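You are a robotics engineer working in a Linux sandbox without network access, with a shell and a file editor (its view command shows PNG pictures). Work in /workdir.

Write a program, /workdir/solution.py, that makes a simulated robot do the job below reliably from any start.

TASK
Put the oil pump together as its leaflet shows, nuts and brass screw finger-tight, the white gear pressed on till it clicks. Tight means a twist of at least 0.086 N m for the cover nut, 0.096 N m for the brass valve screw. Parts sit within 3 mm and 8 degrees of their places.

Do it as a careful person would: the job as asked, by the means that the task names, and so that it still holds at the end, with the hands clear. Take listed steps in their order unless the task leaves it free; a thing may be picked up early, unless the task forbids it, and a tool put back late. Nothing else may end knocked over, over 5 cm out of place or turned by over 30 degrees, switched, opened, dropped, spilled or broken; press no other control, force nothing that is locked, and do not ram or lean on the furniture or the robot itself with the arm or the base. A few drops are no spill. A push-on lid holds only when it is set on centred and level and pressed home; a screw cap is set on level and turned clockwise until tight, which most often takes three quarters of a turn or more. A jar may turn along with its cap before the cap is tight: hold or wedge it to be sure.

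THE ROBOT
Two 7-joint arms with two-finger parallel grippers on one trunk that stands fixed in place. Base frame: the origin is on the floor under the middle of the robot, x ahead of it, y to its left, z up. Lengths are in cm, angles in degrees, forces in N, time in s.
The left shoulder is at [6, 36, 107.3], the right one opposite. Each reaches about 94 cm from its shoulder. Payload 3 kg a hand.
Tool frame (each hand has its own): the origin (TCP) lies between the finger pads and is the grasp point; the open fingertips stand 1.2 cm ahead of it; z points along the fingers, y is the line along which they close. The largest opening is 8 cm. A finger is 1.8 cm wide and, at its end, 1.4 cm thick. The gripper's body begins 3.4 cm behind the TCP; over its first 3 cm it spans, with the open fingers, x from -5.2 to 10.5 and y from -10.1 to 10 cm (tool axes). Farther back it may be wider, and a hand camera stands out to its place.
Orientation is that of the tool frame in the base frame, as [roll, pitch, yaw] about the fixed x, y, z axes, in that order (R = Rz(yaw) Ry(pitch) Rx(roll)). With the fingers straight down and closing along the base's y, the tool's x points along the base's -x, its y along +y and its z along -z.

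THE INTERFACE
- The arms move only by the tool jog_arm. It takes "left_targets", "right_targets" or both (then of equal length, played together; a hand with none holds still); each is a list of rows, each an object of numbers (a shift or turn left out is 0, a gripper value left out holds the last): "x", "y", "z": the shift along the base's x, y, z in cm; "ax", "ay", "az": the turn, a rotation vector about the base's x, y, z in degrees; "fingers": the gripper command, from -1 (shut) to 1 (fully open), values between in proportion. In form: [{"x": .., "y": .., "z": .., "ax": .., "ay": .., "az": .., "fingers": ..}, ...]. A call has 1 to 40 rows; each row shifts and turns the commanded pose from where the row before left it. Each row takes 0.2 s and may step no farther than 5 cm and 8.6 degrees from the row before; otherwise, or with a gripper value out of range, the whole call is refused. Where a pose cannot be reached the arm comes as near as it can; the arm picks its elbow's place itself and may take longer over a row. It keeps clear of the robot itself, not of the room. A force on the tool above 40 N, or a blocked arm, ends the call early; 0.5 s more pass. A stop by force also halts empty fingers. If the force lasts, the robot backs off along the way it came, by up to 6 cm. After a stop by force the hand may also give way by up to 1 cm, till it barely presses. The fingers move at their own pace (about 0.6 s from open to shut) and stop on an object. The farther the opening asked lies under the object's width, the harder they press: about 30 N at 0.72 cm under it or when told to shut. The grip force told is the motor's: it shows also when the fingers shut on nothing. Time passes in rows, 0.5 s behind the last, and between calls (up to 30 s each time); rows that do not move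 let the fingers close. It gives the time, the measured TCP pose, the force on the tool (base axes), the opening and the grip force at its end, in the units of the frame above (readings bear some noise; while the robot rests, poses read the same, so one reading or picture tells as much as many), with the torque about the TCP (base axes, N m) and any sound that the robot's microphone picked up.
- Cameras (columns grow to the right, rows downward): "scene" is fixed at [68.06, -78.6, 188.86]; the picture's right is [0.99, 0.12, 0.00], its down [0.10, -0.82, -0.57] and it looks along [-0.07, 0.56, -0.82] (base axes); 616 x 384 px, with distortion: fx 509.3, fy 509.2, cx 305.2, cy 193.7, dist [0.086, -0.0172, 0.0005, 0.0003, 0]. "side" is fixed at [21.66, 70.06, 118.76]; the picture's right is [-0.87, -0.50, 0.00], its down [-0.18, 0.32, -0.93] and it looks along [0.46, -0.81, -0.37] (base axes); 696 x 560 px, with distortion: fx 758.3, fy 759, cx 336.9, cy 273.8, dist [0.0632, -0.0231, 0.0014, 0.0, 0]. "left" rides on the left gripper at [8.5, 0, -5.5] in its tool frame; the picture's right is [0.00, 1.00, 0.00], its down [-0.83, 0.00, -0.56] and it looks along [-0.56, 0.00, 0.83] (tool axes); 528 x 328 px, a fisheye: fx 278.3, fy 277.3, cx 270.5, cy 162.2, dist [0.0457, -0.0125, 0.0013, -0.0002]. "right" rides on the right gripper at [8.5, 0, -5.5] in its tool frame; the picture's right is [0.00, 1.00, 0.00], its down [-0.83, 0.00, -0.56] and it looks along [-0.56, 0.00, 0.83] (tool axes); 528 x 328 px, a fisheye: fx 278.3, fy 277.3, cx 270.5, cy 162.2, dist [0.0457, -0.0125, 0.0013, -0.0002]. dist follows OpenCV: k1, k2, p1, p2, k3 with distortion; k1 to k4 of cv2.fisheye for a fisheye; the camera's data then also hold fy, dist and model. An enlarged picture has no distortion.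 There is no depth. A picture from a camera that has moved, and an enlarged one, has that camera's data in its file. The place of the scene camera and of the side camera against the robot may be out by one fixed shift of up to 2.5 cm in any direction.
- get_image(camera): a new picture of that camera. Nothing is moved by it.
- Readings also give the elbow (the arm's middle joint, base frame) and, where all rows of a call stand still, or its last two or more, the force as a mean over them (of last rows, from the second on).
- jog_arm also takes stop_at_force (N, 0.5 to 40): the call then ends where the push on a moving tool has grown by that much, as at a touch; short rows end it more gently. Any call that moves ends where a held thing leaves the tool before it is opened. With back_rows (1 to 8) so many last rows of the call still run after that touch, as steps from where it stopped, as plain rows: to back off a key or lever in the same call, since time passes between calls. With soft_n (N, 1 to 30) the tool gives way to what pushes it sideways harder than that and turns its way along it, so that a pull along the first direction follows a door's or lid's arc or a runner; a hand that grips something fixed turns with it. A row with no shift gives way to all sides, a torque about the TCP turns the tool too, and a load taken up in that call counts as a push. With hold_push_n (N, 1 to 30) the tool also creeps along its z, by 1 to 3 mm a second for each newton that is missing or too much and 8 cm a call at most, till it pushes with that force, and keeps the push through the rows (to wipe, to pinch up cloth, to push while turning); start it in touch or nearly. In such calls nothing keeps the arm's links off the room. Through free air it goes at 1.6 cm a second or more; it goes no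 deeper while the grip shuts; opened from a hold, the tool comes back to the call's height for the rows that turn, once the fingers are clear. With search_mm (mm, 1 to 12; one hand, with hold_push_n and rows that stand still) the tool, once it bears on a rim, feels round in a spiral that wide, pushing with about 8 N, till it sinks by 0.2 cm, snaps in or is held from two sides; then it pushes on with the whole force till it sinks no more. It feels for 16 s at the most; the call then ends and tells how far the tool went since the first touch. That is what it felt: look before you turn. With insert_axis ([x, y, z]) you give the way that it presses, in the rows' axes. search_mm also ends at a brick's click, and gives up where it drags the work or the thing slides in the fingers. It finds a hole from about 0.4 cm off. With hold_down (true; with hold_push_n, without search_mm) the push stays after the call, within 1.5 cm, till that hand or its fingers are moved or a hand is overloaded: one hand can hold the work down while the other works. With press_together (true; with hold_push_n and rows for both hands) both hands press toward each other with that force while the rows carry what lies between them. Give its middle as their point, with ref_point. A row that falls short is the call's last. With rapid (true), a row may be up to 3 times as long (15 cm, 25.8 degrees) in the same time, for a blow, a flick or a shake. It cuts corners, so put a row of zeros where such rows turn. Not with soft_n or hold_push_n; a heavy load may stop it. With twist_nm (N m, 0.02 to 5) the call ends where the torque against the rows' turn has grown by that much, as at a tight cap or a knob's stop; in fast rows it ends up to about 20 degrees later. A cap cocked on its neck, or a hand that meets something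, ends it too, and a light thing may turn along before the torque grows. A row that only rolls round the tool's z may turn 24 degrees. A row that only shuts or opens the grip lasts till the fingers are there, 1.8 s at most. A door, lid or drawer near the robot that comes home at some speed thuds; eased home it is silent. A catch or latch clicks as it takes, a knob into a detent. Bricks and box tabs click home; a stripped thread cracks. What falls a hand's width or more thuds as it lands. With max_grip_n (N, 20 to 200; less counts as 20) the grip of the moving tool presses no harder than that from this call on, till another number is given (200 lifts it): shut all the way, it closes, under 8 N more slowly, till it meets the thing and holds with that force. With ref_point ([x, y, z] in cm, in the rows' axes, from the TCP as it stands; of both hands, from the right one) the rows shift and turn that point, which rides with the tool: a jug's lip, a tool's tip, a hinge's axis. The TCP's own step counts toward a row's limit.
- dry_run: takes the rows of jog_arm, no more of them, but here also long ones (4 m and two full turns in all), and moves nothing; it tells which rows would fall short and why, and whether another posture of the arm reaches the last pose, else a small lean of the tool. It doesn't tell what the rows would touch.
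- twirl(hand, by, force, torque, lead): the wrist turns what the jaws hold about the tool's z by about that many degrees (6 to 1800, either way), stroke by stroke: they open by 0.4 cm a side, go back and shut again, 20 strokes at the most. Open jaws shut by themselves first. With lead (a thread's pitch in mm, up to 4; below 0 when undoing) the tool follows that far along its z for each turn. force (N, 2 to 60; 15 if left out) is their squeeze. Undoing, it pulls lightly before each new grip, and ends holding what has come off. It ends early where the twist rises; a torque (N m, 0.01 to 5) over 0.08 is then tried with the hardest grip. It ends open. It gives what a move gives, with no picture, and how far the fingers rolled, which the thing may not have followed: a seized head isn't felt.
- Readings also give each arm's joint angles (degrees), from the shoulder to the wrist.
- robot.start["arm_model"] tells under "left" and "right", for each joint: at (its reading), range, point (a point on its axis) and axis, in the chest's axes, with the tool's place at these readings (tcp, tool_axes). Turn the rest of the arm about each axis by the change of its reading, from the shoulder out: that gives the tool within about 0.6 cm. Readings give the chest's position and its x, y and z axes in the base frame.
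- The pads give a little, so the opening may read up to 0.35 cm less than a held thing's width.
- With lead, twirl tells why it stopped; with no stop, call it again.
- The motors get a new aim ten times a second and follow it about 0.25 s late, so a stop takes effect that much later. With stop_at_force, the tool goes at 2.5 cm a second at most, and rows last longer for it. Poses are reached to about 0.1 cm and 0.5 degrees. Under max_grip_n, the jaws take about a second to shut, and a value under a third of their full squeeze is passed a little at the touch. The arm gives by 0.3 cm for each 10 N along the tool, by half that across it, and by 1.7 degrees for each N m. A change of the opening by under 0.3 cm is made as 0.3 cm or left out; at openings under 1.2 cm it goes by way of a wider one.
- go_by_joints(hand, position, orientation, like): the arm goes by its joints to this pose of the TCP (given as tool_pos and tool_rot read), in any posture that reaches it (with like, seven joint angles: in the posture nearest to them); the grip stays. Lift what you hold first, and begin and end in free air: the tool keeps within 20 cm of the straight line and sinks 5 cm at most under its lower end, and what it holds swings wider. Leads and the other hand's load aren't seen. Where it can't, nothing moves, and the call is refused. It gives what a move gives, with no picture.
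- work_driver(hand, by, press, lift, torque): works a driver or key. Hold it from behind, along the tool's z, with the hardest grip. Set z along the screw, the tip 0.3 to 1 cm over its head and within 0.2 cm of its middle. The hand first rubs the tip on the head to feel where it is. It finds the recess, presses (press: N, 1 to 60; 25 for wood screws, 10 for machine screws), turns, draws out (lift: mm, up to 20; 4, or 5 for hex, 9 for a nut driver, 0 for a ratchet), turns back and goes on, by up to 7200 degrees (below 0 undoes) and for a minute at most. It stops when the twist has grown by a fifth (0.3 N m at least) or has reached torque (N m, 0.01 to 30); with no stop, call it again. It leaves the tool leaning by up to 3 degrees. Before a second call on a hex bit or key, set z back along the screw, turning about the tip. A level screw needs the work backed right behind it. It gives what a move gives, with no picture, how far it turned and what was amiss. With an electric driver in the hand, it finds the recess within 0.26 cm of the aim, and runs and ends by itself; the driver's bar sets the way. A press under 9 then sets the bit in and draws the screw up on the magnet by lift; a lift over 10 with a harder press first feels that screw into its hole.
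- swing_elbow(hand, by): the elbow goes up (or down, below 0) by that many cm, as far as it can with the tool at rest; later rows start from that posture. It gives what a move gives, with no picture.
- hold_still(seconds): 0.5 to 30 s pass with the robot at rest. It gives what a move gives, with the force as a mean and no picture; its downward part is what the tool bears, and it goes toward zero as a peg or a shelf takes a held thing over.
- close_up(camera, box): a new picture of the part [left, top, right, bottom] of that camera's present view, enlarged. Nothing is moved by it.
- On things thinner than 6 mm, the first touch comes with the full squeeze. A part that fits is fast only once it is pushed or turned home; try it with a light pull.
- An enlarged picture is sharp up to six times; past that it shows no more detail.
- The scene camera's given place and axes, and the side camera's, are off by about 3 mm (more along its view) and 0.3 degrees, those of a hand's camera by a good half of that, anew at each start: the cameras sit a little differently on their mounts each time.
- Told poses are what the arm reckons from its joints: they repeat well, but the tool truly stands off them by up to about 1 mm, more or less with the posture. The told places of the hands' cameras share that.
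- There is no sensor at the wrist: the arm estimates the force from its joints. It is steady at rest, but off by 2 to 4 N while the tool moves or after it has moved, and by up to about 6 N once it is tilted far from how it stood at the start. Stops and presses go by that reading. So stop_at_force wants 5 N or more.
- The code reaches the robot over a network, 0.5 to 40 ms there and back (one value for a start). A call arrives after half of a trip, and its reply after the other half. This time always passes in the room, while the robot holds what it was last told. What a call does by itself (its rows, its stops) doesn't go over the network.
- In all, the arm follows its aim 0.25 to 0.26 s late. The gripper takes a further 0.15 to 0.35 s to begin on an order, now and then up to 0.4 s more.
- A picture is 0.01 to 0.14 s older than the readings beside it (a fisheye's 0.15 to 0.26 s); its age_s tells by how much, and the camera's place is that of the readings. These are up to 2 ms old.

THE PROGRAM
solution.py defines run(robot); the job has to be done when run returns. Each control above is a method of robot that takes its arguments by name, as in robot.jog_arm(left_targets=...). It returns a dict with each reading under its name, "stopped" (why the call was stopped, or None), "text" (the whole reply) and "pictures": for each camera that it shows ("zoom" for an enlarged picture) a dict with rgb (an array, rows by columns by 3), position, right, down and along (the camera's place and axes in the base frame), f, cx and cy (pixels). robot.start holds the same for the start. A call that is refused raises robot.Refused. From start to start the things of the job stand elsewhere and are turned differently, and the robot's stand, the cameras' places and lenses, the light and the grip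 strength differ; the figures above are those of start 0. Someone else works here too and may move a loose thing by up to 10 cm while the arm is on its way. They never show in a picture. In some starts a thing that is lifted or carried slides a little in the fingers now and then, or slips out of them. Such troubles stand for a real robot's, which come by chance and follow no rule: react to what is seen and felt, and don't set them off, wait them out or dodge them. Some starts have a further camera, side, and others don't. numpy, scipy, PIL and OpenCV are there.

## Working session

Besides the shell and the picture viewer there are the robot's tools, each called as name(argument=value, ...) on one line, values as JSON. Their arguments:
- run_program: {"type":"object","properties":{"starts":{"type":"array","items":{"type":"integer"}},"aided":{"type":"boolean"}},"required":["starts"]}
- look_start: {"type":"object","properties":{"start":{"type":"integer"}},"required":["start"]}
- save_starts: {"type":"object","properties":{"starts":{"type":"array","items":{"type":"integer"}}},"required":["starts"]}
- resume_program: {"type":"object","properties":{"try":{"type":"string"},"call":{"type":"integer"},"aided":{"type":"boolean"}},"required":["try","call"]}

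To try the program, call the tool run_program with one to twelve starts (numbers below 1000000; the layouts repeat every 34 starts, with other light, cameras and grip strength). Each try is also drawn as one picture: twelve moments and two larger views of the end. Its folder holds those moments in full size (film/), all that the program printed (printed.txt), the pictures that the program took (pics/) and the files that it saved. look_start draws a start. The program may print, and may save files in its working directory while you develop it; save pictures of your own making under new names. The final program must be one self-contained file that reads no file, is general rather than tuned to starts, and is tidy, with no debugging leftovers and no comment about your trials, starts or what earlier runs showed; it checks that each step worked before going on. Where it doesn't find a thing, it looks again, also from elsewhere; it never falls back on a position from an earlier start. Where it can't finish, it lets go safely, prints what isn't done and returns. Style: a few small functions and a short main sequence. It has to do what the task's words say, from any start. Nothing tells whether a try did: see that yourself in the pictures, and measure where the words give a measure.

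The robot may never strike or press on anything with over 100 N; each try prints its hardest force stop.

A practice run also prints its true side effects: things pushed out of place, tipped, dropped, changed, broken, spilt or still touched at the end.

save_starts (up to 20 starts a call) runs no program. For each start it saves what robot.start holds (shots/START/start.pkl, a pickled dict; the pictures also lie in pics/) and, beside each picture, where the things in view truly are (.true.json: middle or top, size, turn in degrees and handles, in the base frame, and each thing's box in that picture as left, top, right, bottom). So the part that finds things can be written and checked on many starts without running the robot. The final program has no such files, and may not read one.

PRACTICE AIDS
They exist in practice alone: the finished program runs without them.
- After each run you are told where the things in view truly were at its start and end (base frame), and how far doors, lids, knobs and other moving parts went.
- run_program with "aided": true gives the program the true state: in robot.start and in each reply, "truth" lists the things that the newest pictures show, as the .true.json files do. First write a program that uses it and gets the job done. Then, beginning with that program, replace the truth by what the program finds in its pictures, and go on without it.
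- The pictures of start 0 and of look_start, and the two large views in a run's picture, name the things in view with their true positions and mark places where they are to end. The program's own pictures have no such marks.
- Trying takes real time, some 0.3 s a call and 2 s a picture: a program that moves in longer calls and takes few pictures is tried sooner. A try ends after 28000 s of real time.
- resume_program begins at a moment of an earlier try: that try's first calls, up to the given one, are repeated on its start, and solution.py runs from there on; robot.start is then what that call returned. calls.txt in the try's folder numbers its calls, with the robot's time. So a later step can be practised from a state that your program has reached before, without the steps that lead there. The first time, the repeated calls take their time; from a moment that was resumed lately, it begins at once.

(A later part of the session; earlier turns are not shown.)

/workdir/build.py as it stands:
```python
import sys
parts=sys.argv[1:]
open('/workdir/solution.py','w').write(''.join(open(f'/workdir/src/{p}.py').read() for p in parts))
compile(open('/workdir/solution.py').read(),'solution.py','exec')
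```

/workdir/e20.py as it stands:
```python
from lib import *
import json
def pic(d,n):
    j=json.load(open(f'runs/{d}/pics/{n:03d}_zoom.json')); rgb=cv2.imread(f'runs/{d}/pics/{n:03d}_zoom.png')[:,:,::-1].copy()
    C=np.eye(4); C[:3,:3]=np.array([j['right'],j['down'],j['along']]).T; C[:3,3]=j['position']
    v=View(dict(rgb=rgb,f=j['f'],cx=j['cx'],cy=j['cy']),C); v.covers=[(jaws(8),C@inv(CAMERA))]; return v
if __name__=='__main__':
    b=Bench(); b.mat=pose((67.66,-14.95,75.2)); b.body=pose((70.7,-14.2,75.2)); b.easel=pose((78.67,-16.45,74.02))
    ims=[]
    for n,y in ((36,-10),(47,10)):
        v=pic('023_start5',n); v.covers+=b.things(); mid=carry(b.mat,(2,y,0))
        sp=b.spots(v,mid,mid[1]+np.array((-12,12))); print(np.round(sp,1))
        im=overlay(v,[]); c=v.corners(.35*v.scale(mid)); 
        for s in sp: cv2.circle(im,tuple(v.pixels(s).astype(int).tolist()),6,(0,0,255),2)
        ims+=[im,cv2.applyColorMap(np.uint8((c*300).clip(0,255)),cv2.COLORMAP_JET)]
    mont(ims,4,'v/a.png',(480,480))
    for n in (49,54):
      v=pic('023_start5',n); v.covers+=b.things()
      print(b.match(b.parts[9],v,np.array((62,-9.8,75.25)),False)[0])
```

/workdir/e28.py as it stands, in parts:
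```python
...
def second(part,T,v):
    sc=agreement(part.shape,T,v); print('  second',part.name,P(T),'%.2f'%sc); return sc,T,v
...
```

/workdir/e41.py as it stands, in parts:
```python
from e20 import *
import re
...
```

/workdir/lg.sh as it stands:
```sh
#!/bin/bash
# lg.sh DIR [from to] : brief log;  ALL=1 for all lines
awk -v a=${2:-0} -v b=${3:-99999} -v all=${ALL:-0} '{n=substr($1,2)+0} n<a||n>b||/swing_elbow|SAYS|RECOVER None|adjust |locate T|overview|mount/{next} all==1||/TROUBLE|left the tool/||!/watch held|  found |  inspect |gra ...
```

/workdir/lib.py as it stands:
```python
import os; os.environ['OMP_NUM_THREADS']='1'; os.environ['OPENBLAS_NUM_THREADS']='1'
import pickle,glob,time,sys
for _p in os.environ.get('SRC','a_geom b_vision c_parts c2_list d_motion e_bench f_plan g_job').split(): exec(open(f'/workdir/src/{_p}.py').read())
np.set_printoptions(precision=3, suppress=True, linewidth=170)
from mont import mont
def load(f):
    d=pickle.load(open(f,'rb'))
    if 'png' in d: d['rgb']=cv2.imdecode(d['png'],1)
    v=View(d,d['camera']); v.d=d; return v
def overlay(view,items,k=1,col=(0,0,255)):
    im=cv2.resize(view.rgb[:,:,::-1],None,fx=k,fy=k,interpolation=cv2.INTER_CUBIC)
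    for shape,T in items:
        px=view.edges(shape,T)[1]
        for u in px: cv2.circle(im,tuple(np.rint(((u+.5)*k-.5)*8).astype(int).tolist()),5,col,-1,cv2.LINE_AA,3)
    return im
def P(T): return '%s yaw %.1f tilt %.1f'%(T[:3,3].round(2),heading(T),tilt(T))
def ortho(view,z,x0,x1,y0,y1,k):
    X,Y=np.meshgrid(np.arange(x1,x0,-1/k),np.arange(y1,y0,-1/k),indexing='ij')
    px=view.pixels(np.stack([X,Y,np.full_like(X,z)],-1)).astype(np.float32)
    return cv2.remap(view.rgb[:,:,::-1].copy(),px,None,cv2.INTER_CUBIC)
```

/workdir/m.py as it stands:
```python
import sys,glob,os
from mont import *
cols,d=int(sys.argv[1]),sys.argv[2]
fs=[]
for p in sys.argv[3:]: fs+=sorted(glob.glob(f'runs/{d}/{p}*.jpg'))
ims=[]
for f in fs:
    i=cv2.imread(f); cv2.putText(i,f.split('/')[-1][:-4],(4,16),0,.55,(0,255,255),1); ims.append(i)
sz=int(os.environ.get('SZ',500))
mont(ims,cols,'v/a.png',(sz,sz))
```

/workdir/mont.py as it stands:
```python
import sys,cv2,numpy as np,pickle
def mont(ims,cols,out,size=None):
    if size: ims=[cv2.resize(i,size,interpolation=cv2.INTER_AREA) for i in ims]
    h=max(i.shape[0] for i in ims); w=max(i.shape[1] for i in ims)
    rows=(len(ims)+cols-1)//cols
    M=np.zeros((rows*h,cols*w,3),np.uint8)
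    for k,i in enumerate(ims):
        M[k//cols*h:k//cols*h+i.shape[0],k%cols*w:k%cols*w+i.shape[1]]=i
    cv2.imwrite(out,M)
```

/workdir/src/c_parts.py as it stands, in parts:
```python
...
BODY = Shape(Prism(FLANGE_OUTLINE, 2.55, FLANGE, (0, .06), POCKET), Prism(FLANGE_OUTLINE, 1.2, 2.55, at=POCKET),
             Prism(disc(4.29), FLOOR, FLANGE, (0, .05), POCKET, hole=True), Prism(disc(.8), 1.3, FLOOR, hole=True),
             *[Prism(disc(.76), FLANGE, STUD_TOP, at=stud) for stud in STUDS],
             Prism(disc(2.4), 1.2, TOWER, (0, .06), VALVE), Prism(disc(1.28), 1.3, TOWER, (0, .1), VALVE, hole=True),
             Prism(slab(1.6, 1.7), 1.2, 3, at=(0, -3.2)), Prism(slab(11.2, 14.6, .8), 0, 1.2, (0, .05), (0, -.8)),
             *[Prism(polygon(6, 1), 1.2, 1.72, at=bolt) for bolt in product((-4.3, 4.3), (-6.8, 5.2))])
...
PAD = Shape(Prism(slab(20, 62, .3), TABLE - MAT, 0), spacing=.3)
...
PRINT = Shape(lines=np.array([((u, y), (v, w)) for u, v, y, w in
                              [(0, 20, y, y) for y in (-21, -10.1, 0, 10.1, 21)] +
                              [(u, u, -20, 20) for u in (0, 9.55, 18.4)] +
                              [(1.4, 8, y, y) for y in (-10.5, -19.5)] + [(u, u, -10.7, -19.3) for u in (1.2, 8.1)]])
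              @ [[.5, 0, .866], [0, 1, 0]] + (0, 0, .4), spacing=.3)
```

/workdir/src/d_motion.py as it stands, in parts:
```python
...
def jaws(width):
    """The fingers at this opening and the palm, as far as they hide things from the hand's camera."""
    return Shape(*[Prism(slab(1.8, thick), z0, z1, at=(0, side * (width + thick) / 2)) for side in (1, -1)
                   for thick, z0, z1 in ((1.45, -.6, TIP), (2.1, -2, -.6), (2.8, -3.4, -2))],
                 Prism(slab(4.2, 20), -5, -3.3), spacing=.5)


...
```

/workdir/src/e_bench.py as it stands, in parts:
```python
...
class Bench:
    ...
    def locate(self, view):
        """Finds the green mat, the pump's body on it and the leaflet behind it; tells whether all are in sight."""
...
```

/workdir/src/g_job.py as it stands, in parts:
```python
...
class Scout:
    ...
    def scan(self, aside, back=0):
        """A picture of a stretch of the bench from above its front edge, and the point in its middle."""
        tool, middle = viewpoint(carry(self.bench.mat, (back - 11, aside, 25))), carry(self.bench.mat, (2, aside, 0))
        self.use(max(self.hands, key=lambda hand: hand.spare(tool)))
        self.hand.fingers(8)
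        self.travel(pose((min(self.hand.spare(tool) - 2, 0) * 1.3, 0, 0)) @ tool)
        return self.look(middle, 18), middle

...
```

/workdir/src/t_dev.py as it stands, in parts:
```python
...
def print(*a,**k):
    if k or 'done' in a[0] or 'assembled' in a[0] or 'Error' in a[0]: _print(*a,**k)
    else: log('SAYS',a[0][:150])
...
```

```bash
cd /workdir && SZ=520 python3 m.py 3 033_start117 0014 0017 0019; cat > e42.py <<'E'
from e20 import *
D='033_start117'
for f in sorted(glob.glob(f'runs/{D}/00[12]*wide.pkl'))[:4]:
    v=load(f); v.covers=[(jaws(8),v.d['tool'])]
    bf=best_fit
    def spy(shape,*a,**k):
        r=bf(shape,*a,**k); print('  ',{id(PAD):'mat',id(BODY):'body',id(PRINT):'print'}[id(shape)],'%.2f'%r[0],P(r[1])); return r
    best_fit=spy; print(f,Bench().locate(v)); best_fit=bf
E
sed -i 's/^from e20 import \*/exec(open("lib.py").read())/' e42.py; python3 e42.py
```

```text
   mat 0.60 [ 77.35 -12.76  75.2 ] yaw -0.2 tilt 0.1
   body 0.14 [ 82.76 -36.96  75.2 ] yaw -89.8 tilt 0.0
   print 0.50 [88.19 -5.72 73.99] yaw -0.5 tilt 0.0
runs/033_start117/0014_1_wide.pkl False
   mat 0.51 [ 77.39 -12.41  75.2 ] yaw -0.1 tilt 0.1
   body 0.20 [ 80.84 -40.29  75.2 ] yaw 52.5 tilt 0.1
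   print 0.53 [88.21 -5.65 73.99] yaw 0.5 tilt 0.1
runs/033_start117/0017_2_wide.pkl False
   mat 0.53 [ 77.32 -13.3   75.2 ] yaw -0.3 tilt 0.0
   body 0.14 [ 83.44 -39.27  75.2 ] yaw -31.4 tilt 0.0
   print 0.41 [88.18 -5.84 73.99] yaw -0.5 tilt 0.1
runs/033_start117/0019_3_wide.pkl False
   mat 0.52 [ 77.39 -12.57  75.2 ] yaw -0.1 tilt 0.1
   body 0.19 [ 80.87 -41.15  75.2 ] yaw 50.1 tilt 0.0
   print 0.53 [88.25 -5.69 73.99] yaw -0.3 tilt 0.0
runs/033_start117/0022_4_wide.pkl False
```

View /workdir/v/a.png

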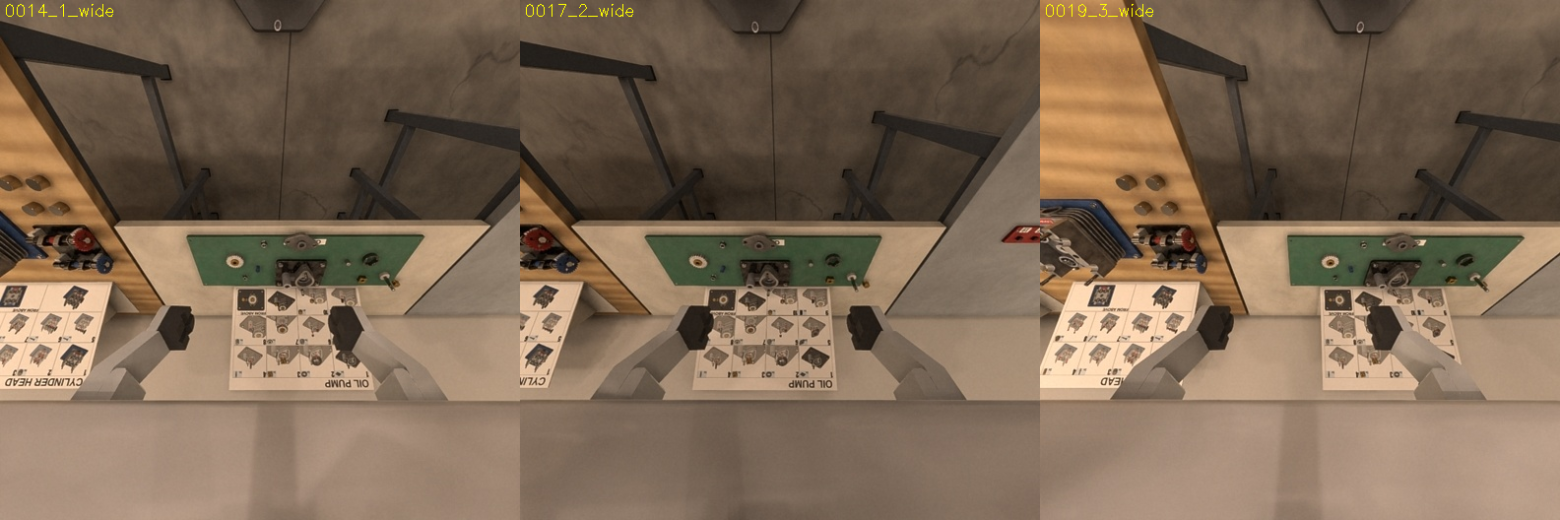

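```bash
cd /workdir && ALL=1 W=200 ./lg.sh 033_start111 150 700 | grep "found cover \[\|found cover None\|second cover \[\|plan\|TROUBLE\|inspect\|left the tool" | cut -c1-170; ALL=1 W=200 ./lg.sh 033_start115 740 900 | grep "found valve\|second valve\|plan\|TROUBLE\|inspect\|grasped\|left the tool" | cut -c1-170; ls runs/033_start111/*.jpg | grep "0301\|051\|050"; ls runs/033_start115/*.jpg | grep "0878\|075"
```

```text
#156 t198 ! jog_arm [69.46, -7.43, 86.01] [-3.1, -0.5, -0.4] ['stopped in row 12 (right hand): the held thing left the tool']
#156 t198 TROUBLE in put_in the right hand was stopped: stopped in row 12 (right hand): the held thing left the tool
#237 t275 second cover [ 67.98 -18.08 76.87] h96.2 t179.0 > [ 67.98 -18.08 76.88] h80.5 t179.1 0.71
#301 t373 found cover [ 67.98 -18.08 76.88] h80.5 t179.1 0.73
#301 t373 TROUBLE in fetch there is no way to take the cover
#372 t465 second cover [ 67.96 -18.06 76.87] h-172.2 t179.4 > [ 67.98 -18.07 76.9 ] h27.5 t179.4 0.59
#372 t465 found cover [ 67.98 -18.07 76.9 ] h27.5 t179.4 0.72
#372 t465 TROUBLE in fetch there is no way to take the cover
#435 t549 second cover [ 75.73 -15.92 78.42] h43.4 t64.5 > [ 75.68 -15.93 78.6 ] h33.1 t63.8 0.16
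#439 t554 second cover [ 67.93 -18.01 75.28] h12.9 t0.1 > [ 67.96 -18.04 76.06] h11.7 t1.1 0.47
#510 t631 found cover [ 67.96 -18.04 76.06] h11.7 t1.1 0.53
#510 t631 plan 3.0 right direct w2.4 [ 68. -18.02 78.23] y22 l1 > [70.65 -4.19 81.34] y10 l0 margin 7
#514 t644 inspect cover [ 67.95 -18.09 76.08] h12.0 t1.0 [-0.015 -0.047 0.019] True 0.51
#519 t652 TROUBLE in grasp the fingers did not close on the cover as they should
#595 t730 second cover [ 67.97 -18.07 76.89] h125.8 t179.5 > [ 67.98 -18.08 76.86] h81.8 t179.9 0.69
#595 t730 found cover [ 67.98 -18.08 76.86] h81.8 t179.9 0.74
#595 t730 TROUBLE in fetch there is no way to take the cover
#670 t815 second cover [ 67.98 -18.09 76.87] h96.5 t178.9 > [ 67.99 -18.1 76.85] h11.4 t179.4 0.68
#686 t865 found cover [ 67.99 -18.1 76.85] h11.4 t179.4 0.73
#686 t865 TROUBLE in fetch there is no way to take the cover
#746 t1229 plan 10.8 right direct w1.9 [82.82 1.61 77.47] y38 l25 > [ 80.36 -14.57 82.74] y60 l25 margin 7
#749 t1236 inspect valve screw [83.22 1.92 75.27] h8.2 t0.1 [0.011 0.013 0.098] True 0.76
#755 t1245 ! jog_arm [82.88, 1.63, 80.05] [-0.8, -0.8, 0.2] ['stopped in row 5 (right hand): the held thing left the tool']
#755 t1245 TROUBLE in grasp the right hand was stopped: stopped in row 5 (right hand): the held thing left the tool
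#827 t1332 second valve screw [83.58 0.42 76.32] h-103.0 t93.9 > [83.7 0.32 76.23] h-112.4 t90.4 0.22
#830 t1336 second valve screw [80.2 -9.92 82.91] h178.0 t27.3 > [81.07 -9.49 81.44] h-168.2 t33.1 0.00
#878 t1399 second valve screw [83.55 0.31 76.22] h-52.6 t90.3 > [83.63 0.32 76.11] h-52.3 t89.3 0.40
#878 t1399 found valve screw [83.63 0.32 76.11] h-52.3 t89.3 0.40
#878 t1399 TROUBLE in fetch there is no way to take the valve screw
runs/033_start111/0301_55_found.jpg
runs/033_start111/0301_56_found.jpg
runs/033_start111/0301_57_found.jpg
runs/033_start111/0301_58_found.jpg
runs/033_start111/0301_59_found.jpg
runs/033_start111/0301_60_found.jpg
runs/033_start111/0301_61_found.jpg
runs/033_start111/0301_62_trouble.jpg
runs/033_start111/0501_94_scan.jpg
runs/033_start111/0510_100_found.jpg
runs/033_start111/0510_101_found.jpg
runs/033_start111/0510_95_found.jpg
runs/033_start111/0510_96_found.jpg
runs/033_start111/0510_97_found.jpg
runs/033_start111/0510_98_found.jpg
runs/033_start111/0510_99_found.jpg
runs/033_start111/0514_102_inspect.jpg
runs/033_start111/0519_103_trouble.jpg
runs/033_start115/0755_136_trouble.jpg
runs/033_start115/0759_137_wide.jpg
runs/033_start115/0878_149_second.jpg
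runs/033_start115/0878_150_found.jpg
runs/033_start115/0878_151_trouble.jpg
```

```bash
cd /workdir && cat m.py; python3 - <<'E'
import cv2,glob
from mont import mont
fs=['runs/033_start111/0301_55_found.jpg','runs/033_start111/0519_103_trouble.jpg','runs/033_start115/0878_150_found.jpg']+glob.glob('runs/033_start115/0827_*second.jpg')+glob.glob('runs/033_start115/076*scan.jpg')[:1]+glob.glob('runs/033_start115/0930_*found.jpg')[:1]
print(fs); mont([cv2.imread(f) for f in fs],3,'v/a.png',(480,480))
E
ALL=1 W=200 ./lg.sh 033_start115 900 1200 | grep "found valve"
```

```text
import sys,glob,os
from mont import *
cols,d=int(sys.argv[1]),sys.argv[2]
fs=[]
for p in sys.argv[3:]: fs+=sorted(glob.glob(f'runs/{d}/{p}*.jpg'))
ims=[]
for f in fs:
    i=cv2.imread(f); cv2.putText(i,f.split('/')[-1][:-4],(4,16),0,.55,(0,255,255),1); ims.append(i)
sz=int(os.environ.get('SZ',500))
mont(ims,cols,'v/a.png',(sz,sz))
['runs/033_start111/0301_55_found.jpg', 'runs/033_start111/0519_103_trouble.jpg', 'runs/033_start115/0878_150_found.jpg', 'runs/033_start115/0827_143_second.jpg', 'runs/033_start115/0766_139_scan.jpg', 'runs/033_start115/0930_159_found.jpg']
#930 t1486 found valve screw [83.57 0.38 76.22] h-52.8 t90.2 0.37
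#992 t1575 found valve screw [83.59 0.36 76.14] h-111.2 t90.2 0.54
#1060 t1666 found valve screw [83.64 0.33 76.13] h-112.0 t90.0 0.59
#1181 t1827 found valve screw [83.62 0.35 76.18] h-51.8 t89.4 0.36
```

View /workdir/v/a.png

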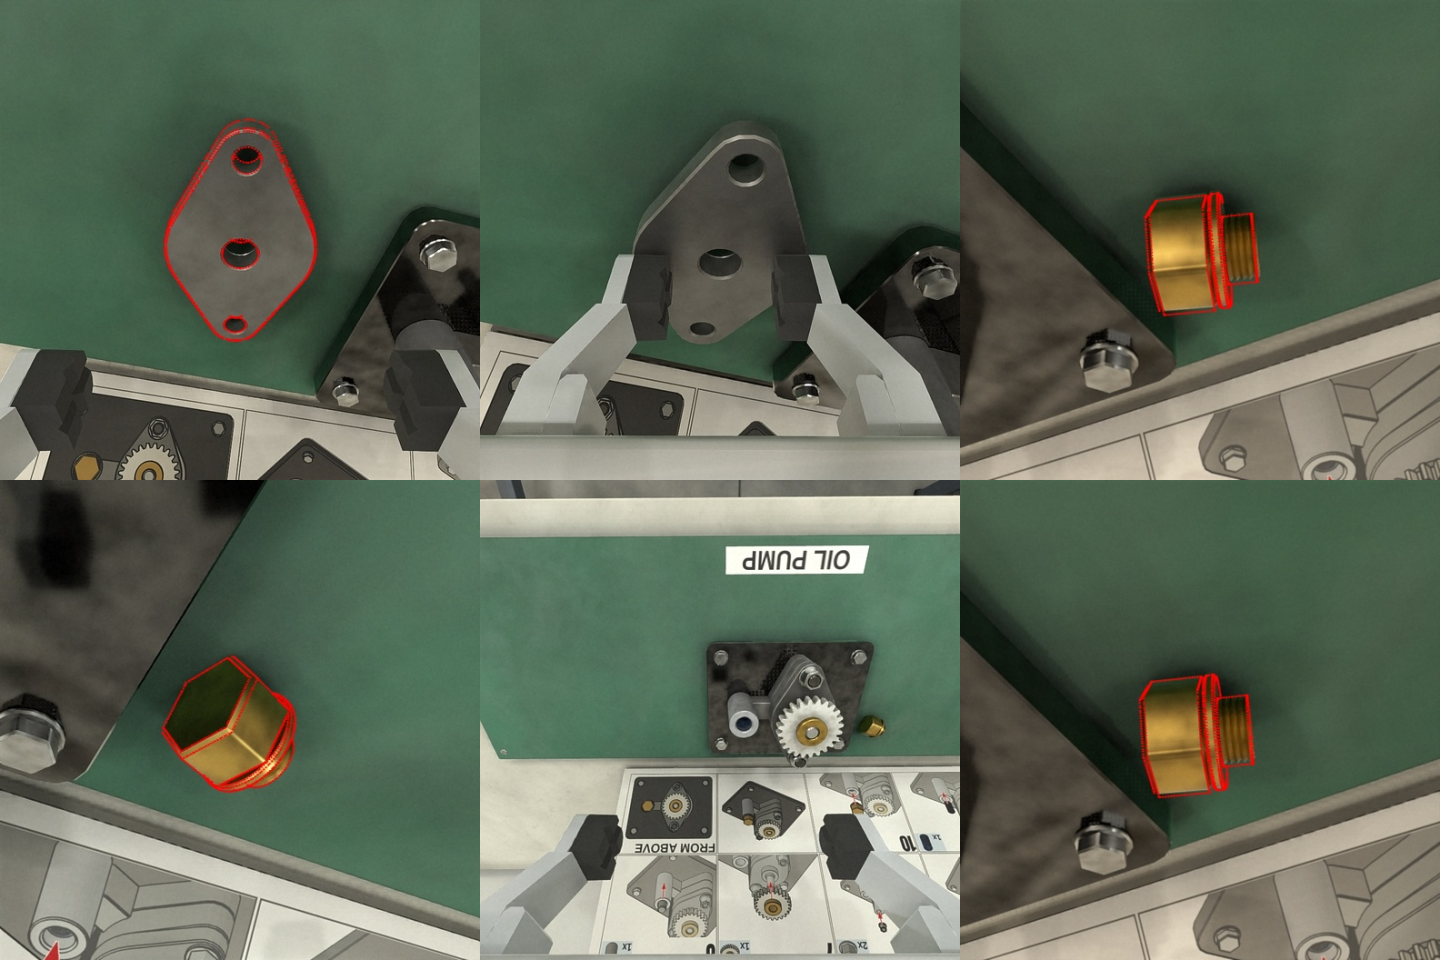

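```bash
cd /workdir && ls && wc -l src/*.py && cat mk.sh
```

```text
ba.py
base.py
build.py
core.py
dev.py
e1.py
e10.py
e11.py
e12.py
e13.py
e14.py
e15.py
e16.py
e17.py
e18.py
e19.py
e2.py
e20.py
e21.py
e22.py
e23.py
e24.py
e25.py
e26.py
e27.py
e28.py
e29.py
e3.py
e30.py
e31.py
e32.py
e33.py
e34.py
e35.py
e36.py
e37.py
e38.py
e39.py
e4.py
e40.py
e41.py
e42.py
e5.py
e6.py
e7.py
e8.py
e9.py
ed.py
fit1.py
fit2.py
fit3.py
fit4.py
lay.py
lg.sh
lib.py
log.txt
m.py
mk.sh
mont.py
mounts0.pkl
moves.txt
mv.sh
o1
o2
pics
r1.pkl
r2.pkl
runs
shots
showstarts.py
showstarts2.py
sm.sh
solution.py
src
src_old1
src_old2
src_old3
src_old4
src_old5
start0
starts.txt
v
  195 src/a_geom.py
  189 src/b_vision.py
   63 src/c2_list.py
   41 src/c_parts.py
  133 src/d_motion.py
  146 src/e_bench.py
  176 src/f_plan.py
  471 src/g_job.py
   49 src/t1.py
   31 src/t2.py
   27 src/t3.py
   21 src/t4.py
   55 src/t5.py
   11 src/t6.py
   15 src/t7.py
   10 src/t8.py
   27 src/t_common.py
  112 src/t_dev.py
 1772 total
#!/bin/bash
cd /workdir; python3 build.py a_geom b_vision c_parts c2_list d_motion e_bench f_plan g_job t_dev
[ -n "$1" ] && sed -i "s|^RESUME=None|RESUME='/workdir/$1'|" solution.py
[ -n "$Q" ] && sed -i "s|^QUICK=False|QUICK=True|" solution.py
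true
```

```bash
cd /workdir && cat src/a_geom.py src/b_vision.py
```

```text
from contextlib import suppress
from dataclasses import dataclass
from functools import cached_property, lru_cache
from itertools import product

import cv2
import numpy as np
from scipy.ndimage import maximum_filter1d
from scipy.spatial.transform import Rotation

# ---------------------------------------------------------------- poses (4 x 4, cm and degrees)

UP = np.array([0., 0., 1.])


def pose(at=(0, 0, 0), turn=(0, 0, 0)):
    """The pose at a point, turned by a rotation vector."""
    T = np.eye(4)
    T[:3, :3] = cv2.Rodrigues(np.radians(np.array(turn, float)))[0]
    T[:3, 3] = at
    return T


def spin(degrees):
    return pose(turn=(0, 0, degrees))


def raised(T, by):
    return pose((0, 0, by)) @ T


def inv(T):
    return np.linalg.inv(T)


def carry(T, points):
    """The points as they lie when their frame is at the pose, or at each of many poses."""
    return np.asarray(points) @ T[..., :3, :3].swapaxes(-1, -2) + (T[:3, 3] if T.ndim == 2 else T[:, None, :3, 3])


def turn_between(A, B):
    """The rotation vector, in base axes, that turns A into B."""
    return Rotation.from_matrix(B[:3, :3] @ A[:3, :3].T).as_rotvec(degrees=True)


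def apart(A, B):
    """How far two poses differ, in cm; twenty degrees count as one."""
    return np.linalg.norm(A[:3, 3] - B[:3, 3]) + np.linalg.norm(turn_between(A, B)) / 20


def tilt(T):
    return np.degrees(np.arccos(np.clip(T[..., 2, 2], -1, 1)))


def heading(T):
    return np.degrees(np.arctan2(T[..., 1, 0] - T[..., 0, 1], T[..., 0, 0] + T[..., 1, 1]))


def wrap(degrees, period=360):
    return (degrees + period / 2) % period - period / 2


def unit(v):
    return v / np.maximum(np.linalg.norm(v, axis=-1, keepdims=True), 1e-9)


def lattice(*axes):
    return np.stack(np.meshgrid(*axes, indexing='ij'), -1)


# ---------------------------------------------------------------- shapes, built of bevelled prisms

ANGLES = np.radians(np.arange(360))
RAYS = np.stack([np.cos(ANGLES), np.sin(ANGLES)], 1)


def disc(diameter):
    return np.full(360, diameter / 2)


def polygon(sides, across_flats):
    """A regular polygon with a flat facing x."""
    return across_flats / 2 / np.cos(wrap(ANGLES, 2 * np.pi / sides))


def hull(*circles):
    """The convex hull of circles (x, y, radius)."""
    support = np.max([RAYS @ (x, y) + r for x, y, r in circles], 0)
    return np.min(support / np.maximum(RAYS @ RAYS.T, 1e-6), 1)


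def slab(x, y, corner=0.):
    return hull(*[(i * (x / 2 - corner), j * (y / 2 - corner), corner) for i in (-1, 1) for j in (-1, 1)])


def lobed(count, *harmonics):
    """An outline with one of its lobes toward x."""
    return sum(a * np.cos(k * count * ANGLES) for k, a in enumerate(harmonics))


class Prism:
    """An outline (its radius at each degree) drawn out along z: a solid, or a hole in the solids."""

    def __init__(self, radii, z0, z1, bevel=(0, 0), at=(0, 0), hole=False):
        self.radii, self.z0, self.z1, self.bevel, self.hole = radii, z0, z1, bevel, hole
        self.at = np.array(at, float)
        self.outline = radii[:, None] * RAYS + self.at
        self.tangent = unit(np.roll(self.outline, -1, 0) - np.roll(self.outline, 1, 0))
        self.normal = self.tangent[:, ::-1] * (1, -1)
        self.slant = (-1 if hole else 1) / np.maximum((self.normal * RAYS).sum(1), .5)

    def contains(self, p, slack):
        inside = (p[:, 2] > self.z0 - slack) & (p[:, 2] < self.z1 + slack)
        if inside.any():
            x, y, z = (p[inside] - (*self.at, 0)).T
            i = np.rint(np.degrees(np.arctan2(y, x))).astype(int) % 360
            cut = np.maximum(np.maximum(self.z0 + self.bevel[0] - z, z - self.z1 + self.bevel[1]), 0)
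            slant = self.slant[i]
            inside[inside] = np.sqrt(x * x + y * y) < self.radii[i] - cut * slant + slack * np.abs(slant)
        return inside

    def rims(self, spacing):
        """Points and tangents along the edges of both ends."""
        run = np.cumsum(np.linalg.norm(self.outline - np.roll(self.outline, 1, 0), axis=1))
        i = np.unique(np.searchsorted(run, np.arange(0, run[-1], spacing)))
        low, high = self.bevel
        for z, cut in sorted({(self.z0, low), (self.z0 + low, 0), (self.z1 - high, 0), (self.z1, high)}):
            xy = self.outline[i] - (cut * self.slant[i])[:, None] * RAYS[i]
            yield np.c_[xy, np.full(len(i), z), self.tangent[i], np.zeros(len(i))]

    def flanks(self, eye, spacing):
        """Points and tangents along the lines where the side turns away from the eye."""
        facing = np.einsum('ij,ij->i', eye[:2] - self.outline, self.normal) > 0
        z = np.arange(self.z0 + self.bevel[0] + spacing / 2, self.z1 - self.bevel[1], spacing)
        for x, y in self.outline[1:][facing[1:] != facing[:-1]]:
            yield z[:, None] * (0, 0, 1, 0, 0, 0) + (x, y, 0, 0, 0, 1)


class Shape:
    """Solid prisms less the holes that follow them, and further edges given as lines (from, to)."""

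    def __init__(self, *prisms, spacing=.1, lines=()):
        self.prisms, self.spacing = prisms, spacing
        rims = [rim for p in prisms for rim in p.rims(spacing)]
        for a, b in np.array(lines, float):
            count = int(np.linalg.norm(b - a) / spacing) + 1
            rims.append(np.c_[np.linspace(a, b, count), np.tile(unit(b - a), (count, 1))])
        self.rims = np.concatenate(rims)
        self.box = np.array([self.rims[:, :3].min(0), self.rims[:, :3].max(0)])
        self.middle, self.size = self.box.mean(0), np.ptp(self.box, axis=0).max()
        self.radius = np.linalg.norm(self.box[1] - self.middle)

    def contains(self, points, slack=-.012):
        inside = np.zeros(len(points), bool)
        for p in self.prisms:
            if p.hole:
                inside[inside] = ~p.contains(points[inside], -slack)
            else:
                inside |= p.contains(points, slack)
        return inside

    def hides(self, points, eye):
        way = unit(eye - points) + 1e-9
        walls = (self.box[:, None] - points) / way
        near, far = walls.min(0).max(1).clip(.04), walls.max(0).min(1)
        hidden = near < far
        if hidden.any():
            steps = near[hidden, None] + (far - near)[hidden, None] * (np.arange(14) / 13) ** 2
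            rays = points[hidden, None] + way[hidden, None] * steps[..., None]
            hidden[hidden] = self.contains(rays.reshape(-1, 3)).reshape(-1, 14).any(1)
        return hidden

    def edges(self, eye, stride=1):
        """The edge points and tangents seen from the eye, all in the shape's own frame."""
        flanks = [line for p in self.prisms for line in p.flanks(eye, self.spacing)]
        edges = np.concatenate([self.rims] + flanks)[::stride]
        return edges[~self.hides(edges[:, :3], eye)]


class Assembly:
    """Shapes that are fixed to each other, each given with its pose."""

    def __init__(self, members):
        self.members = members

    def edges(self, eye, stride=1):
        found = []
        for shape, T in self.members:
            edges = shape.edges(carry(inv(T), eye), stride)
            edges = np.c_[carry(T, edges[:, :3]), edges[:, 3:] @ T[:3, :3].T]
            for other, C in self.members:
                if C is not T:
                    edges = edges[~other.hides(carry(inv(C), edges[:, :3]), carry(inv(C), eye))]
            found.append(edges)
        return np.concatenate(found)


# ---------------------------------------------------------------- fitting shapes to pictures

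class View:
    """An enlarged (distortion-free) picture with its camera's pose and the shapes that stand in the way."""

    def __init__(self, picture, camera, covers=()):
        self.camera = camera
        self.f, self.centre = picture['f'], np.array([picture['cx'], picture['cy']])
        self.rgb, self.covers = picture['rgb'], list(covers)

    @lru_cache(4)
    def gradients(self):
        smooth = cv2.GaussianBlur(np.sqrt(self.rgb.astype(np.float32) + 6), (0, 0), .9)
        return [cv2.Sobel(smooth, -1, *d, scale=1 / 8) for d in ((1, 0), (0, 1))]

    @property
    def eye(self):
        return self.camera[:3, 3]

    def pixels(self, points):
        p = (points - self.eye) @ self.camera[:3, :3]
        return self.f * p[..., :2] / p[..., 2:] + self.centre

    def point(self, pixel, z):
        """The point at height z that is seen at this pixel."""
        ray = self.camera[:3, :3] @ np.r_[(pixel - self.centre) / self.f, 1]
        return self.eye + ray * (z - self.eye[2]) / ray[2]

    def sample(self, image, points):
        return cv2.remap(image, self.pixels(points).astype(np.float32), None, cv2.INTER_LINEAR)

    def scale(self, point):
        """Pixels to the centimetre at this point."""
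        return self.f / np.linalg.norm(point - self.eye)

    def sees(self, points):
        pixels = self.pixels(points)
        seen = ((pixels > 3) & (pixels < np.array(self.rgb.shape[1::-1]) - 4)).all(1)
        seen &= (points - self.eye) @ self.camera[:3, 2] > 0
        rays = unit(points - self.eye)
        for shape, T in self.covers:
            way = carry(T, shape.middle) - self.eye
            behind = seen & ((rays @ way) ** 2 > way @ way - shape.radius ** 2)
            if behind.any():
                back = inv(T)
                seen[behind] = ~shape.hides(carry(back, points[behind]), carry(back, self.eye))
        return seen

    def edges(self, shape, T, stride=1, whole=False):
        """The points of the shape's visible edges, their pixels and their normals in the picture."""
        edges = shape.edges(carry(inv(T), self.eye), stride)
        points, tangents = carry(T, edges[:, :3]), edges[:, 3:] @ T[:3, :3].T
        pixels = self.pixels(points)
        along = unit(self.pixels(points + .01 * tangents) - pixels)
        seen = slice(None) if whole else self.sees(points)
        return points[seen], pixels[seen], along[seen, ::-1] * (1, -1)

    def patch(self, shape, T):
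        """The pixels within the shape's outer bounds."""
        mask, points = np.zeros(self.rgb.shape[:2], np.uint8), carry(T, shape.rims[:, :3])
        if ((points - self.eye) @ self.camera[:3, 2]).min() > 1:
            cv2.fillConvexPoly(mask, cv2.convexHull(self.pixels(points).astype(np.int32)), 1)
        return mask > 0

    def outline(self, shape, T):
        """The pixels within a millimetre of the shape's visible edges."""
        mask, radius = np.zeros(self.rgb.shape[:2], np.uint8), int(.1 * self.scale(T[:3, 3])) + 1
        for pixel in self.edges(shape, T, whole=True)[1].clip(-99, 9999).astype(int).tolist():
            cv2.circle(mask, pixel, radius, 1, -1)
        return mask > 0

    def tint(self, shape, T):
        r, g, b = self.rgb[self.patch(shape, T)].T + 4.
        shares = {'blue': np.mean((b > 1.4 * r) & (b > 1.15 * g)), 'brass': np.mean(np.minimum(r, g) > 1.5 * b), None: .36}
        return max(shares, key=shares.get)

    def tensor(self):
        gx, gy = self.gradients()
        return [(a * b).sum(2) for a, b in ((gx, gx), (gy, gy), (gx, gy))]

    @cached_property
    def gaps(self):
        """For each of eight directions, how far each pixel is from an edge that runs that way."""
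        xx, yy, xy = self.tensor()
        angle, steep = np.arctan2(2 * xy, xx - yy) / 2, np.sqrt(xx + yy) * 100
        least = max(10, 2.5 * np.median(steep))
        slopes = [(steep * part(angle)).astype(np.int16) for part in (np.cos, np.sin)]
        lines = cv2.Canny(*slopes, least, 1.6 * least, L2gradient=True) > 0
        others = [~lines | (np.abs(wrap(np.degrees(angle) - k * 22.5, 180)) > 20) for k in range(8)]
        return np.uint8([cv2.distanceTransform(np.uint8(other), cv2.DIST_L2, 3).clip(0, 255).round() for other in others])

    def corners(self, blur):
        """How strongly edges of different directions meet near each pixel."""
        xx, yy, xy = (cv2.GaussianBlur(t, (0, 0), blur) for t in self.tensor())
        return np.sqrt(((xx + yy) / 2 - np.hypot((xx - yy) / 2, xy)).clip(0))

    def crossings(self, pixels, normals, reach):
        """The offsets and strengths of the picture's edges that cross each normal."""
        s = np.arange(-int(reach) - 2, int(reach) + 3, dtype=float)
        at = (pixels[:, None] + s[:, None] * normals[:, None]).astype(np.float32)
        gx, gy = (cv2.remap(g, at, None, cv2.INTER_LINEAR) for g in self.gradients())
        nx, ny = normals[:, :1, None], normals[:, 1:, None]
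        across, along = np.linalg.norm(gx * nx + gy * ny, axis=2), np.linalg.norm(gx * ny - gy * nx, axis=2)
        a, g, b = across[:, :-2], across[:, 1:-1], across[:, 2:]
        peak = (g > a) & (g >= b) & (g > 2 * along[:, 1:-1])
        return s[1:-1] + peak * .5 * (a - b) / np.minimum(a - 2 * g + b, -1e-6), peak * g ** 2 / (g ** 2 + .15 ** 2)


def agreement(shape, T, view):
    """How much of the shape's outline the picture shows, with all directions counting alike: 0 to 1."""
    _, pixels, normals = view.edges(shape, T)
    if len(pixels) < 5:
        return 0
    offsets, strengths = view.crossings(pixels, normals, 4)
    hits = (strengths * np.exp(-.5 * (offsets / 1.3) ** 2)).max(1)
    direction = (np.degrees(np.arctan2(*normals.T)) // 30).astype(int) % 6
    weights = 1 / (np.bincount(direction)[direction] + .03 * len(hits))
    return hits @ weights / max(weights.sum(), 2.2) * len(hits) / (len(hits) + 20)


def pulls(offsets, strengths, moved, width):
    """Where the nearby edges draw each outline point, and how surely."""
    w = strengths * np.exp(-.5 * ((offsets - moved[:, None]) / width) ** 2)
    total = w.sum(1)
    return (w * offsets).sum(1) / (total + 1e-9), total / (total + .15)


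def refine(shape, T, views, slack, coarse=.1, frame=np.eye(4)):
    """Slides the shape onto the pictures' edges, which at first draw it from about coarse (cm). It may
    stray from its pose by about slack: cm along and degrees about the frame's x, y and z."""
    prior, axes, firmness = T, frame[:3, :3], np.diag(1 / np.array(slack, float) ** 2)
    for blur in [coarse / 2 ** k for k in range(5) if coarse / 2 ** k > .02] + [0]:
        rows = []
        for view in views:
            points, pixels, normals = view.edges(shape, T, 2 if blur > .04 else 1)
            if len(points):
                width = max(blur * view.scale(T[:3, 3]), .9)
                moves = [np.tile(a, (len(points), 1)) for a in axes.T]
                moves += [np.radians(np.cross(a, points - T[:3, 3])) for a in axes.T]
                J = np.stack([((view.pixels(points + .01 * m) - pixels) * normals).sum(1) * 100 for m in moves], 1)
                rows.append((J, width, *view.crossings(pixels, normals, 3 * width)))
        strayed, step = np.r_[T[:3, 3] - prior[:3, 3], turn_between(prior, T)].reshape(2, 3) @ axes, np.zeros(6)
        for _ in range(8):
            A, b = firmness.copy(), -firmness @ strayed.ravel()
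            for J, width, offsets, strengths in rows:
                aim, sure = pulls(offsets, strengths, J @ step, width)
                weighted = J.T * sure / (10 * width ** 2)
                A, b = A + weighted @ J, b + weighted @ aim
            step = np.linalg.solve(A, b)
        T = pose(T[:3, 3] + axes @ step[:3], axes @ step[3:]) @ pose(-T[:3, 3]) @ T
    return T


def best_fit(shape, poses, views, slack, coarse=.1, frame=np.eye(4)):
    """The best score and pose reached from any of the poses. As one ring is easily taken for the next, it
    also tries from just above and below in the last picture."""
    def best(starts, blur, bonus):
        fits = [refine(shape, T, views, slack, blur, frame) for T in starts]
        return max(((np.mean([agreement(shape, T, v) for v in views]) + bonus, T) for T in fits), key=lambda f: f[0])

    first = best(poses, coarse, 0)
    down, normal = views[-1].camera[:3, 1], frame[:3, 2]
    shift = .18 * unit(down - normal * (normal @ down))
    return max(first, best([poses[0], pose(shift) @ first[1], pose(-shift) @ first[1]], .04, -.03), key=lambda f: f[0])


def search(shape, poses, view, reach, blur, taken=()):
    """Shifts the shape across the picture from each pose, by up to reach, heedless of the edges within the
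    masks of what is taken already. Gives the best places first."""
    scale = view.scale(poses[0][:3, 3])
    step = max(1, int(blur * scale))
    n = int(reach * scale / step) + 1
    near = np.exp(-.5 * (view.gaps[:, ::step, ::step] / (blur * scale)) ** 2)
    for mask in taken:
        near[:, mask[::step, ::step]] = .2
    near = np.pad(near, ((0, 0), (2 * n, 2 * n), (2 * n, 2 * n)), constant_values=.2)
    windows = np.lib.stride_tricks.sliding_window_view(near, (2 * n + 1, 2 * n + 1), (1, 2))
    found = []
    for T in poses:
        _, pixels, normals = view.edges(shape, T, len(shape.rims) // 250 + 1, whole=True)
        column, row = (np.rint(pixels / step).astype(int) + n).clip(0, np.array(windows.shape[2:0:-1]) - 1).T
        direction = np.rint(np.degrees(np.arctan2(normals[:, 1], normals[:, 0])) / 22.5).astype(int) % 8
        scores = windows[direction, row, column].mean(0)
        shift = (np.array(np.unravel_index(scores.argmax(), scores.shape))[::-1] - n) * step
        middle = carry(T, shape.middle)
        found.append((scores.max(), pose(view.point(view.pixels(middle) + shift, middle[2]) - middle) @ T))
    return [T for _, T in sorted(found, key=lambda f: -f[0])]
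```

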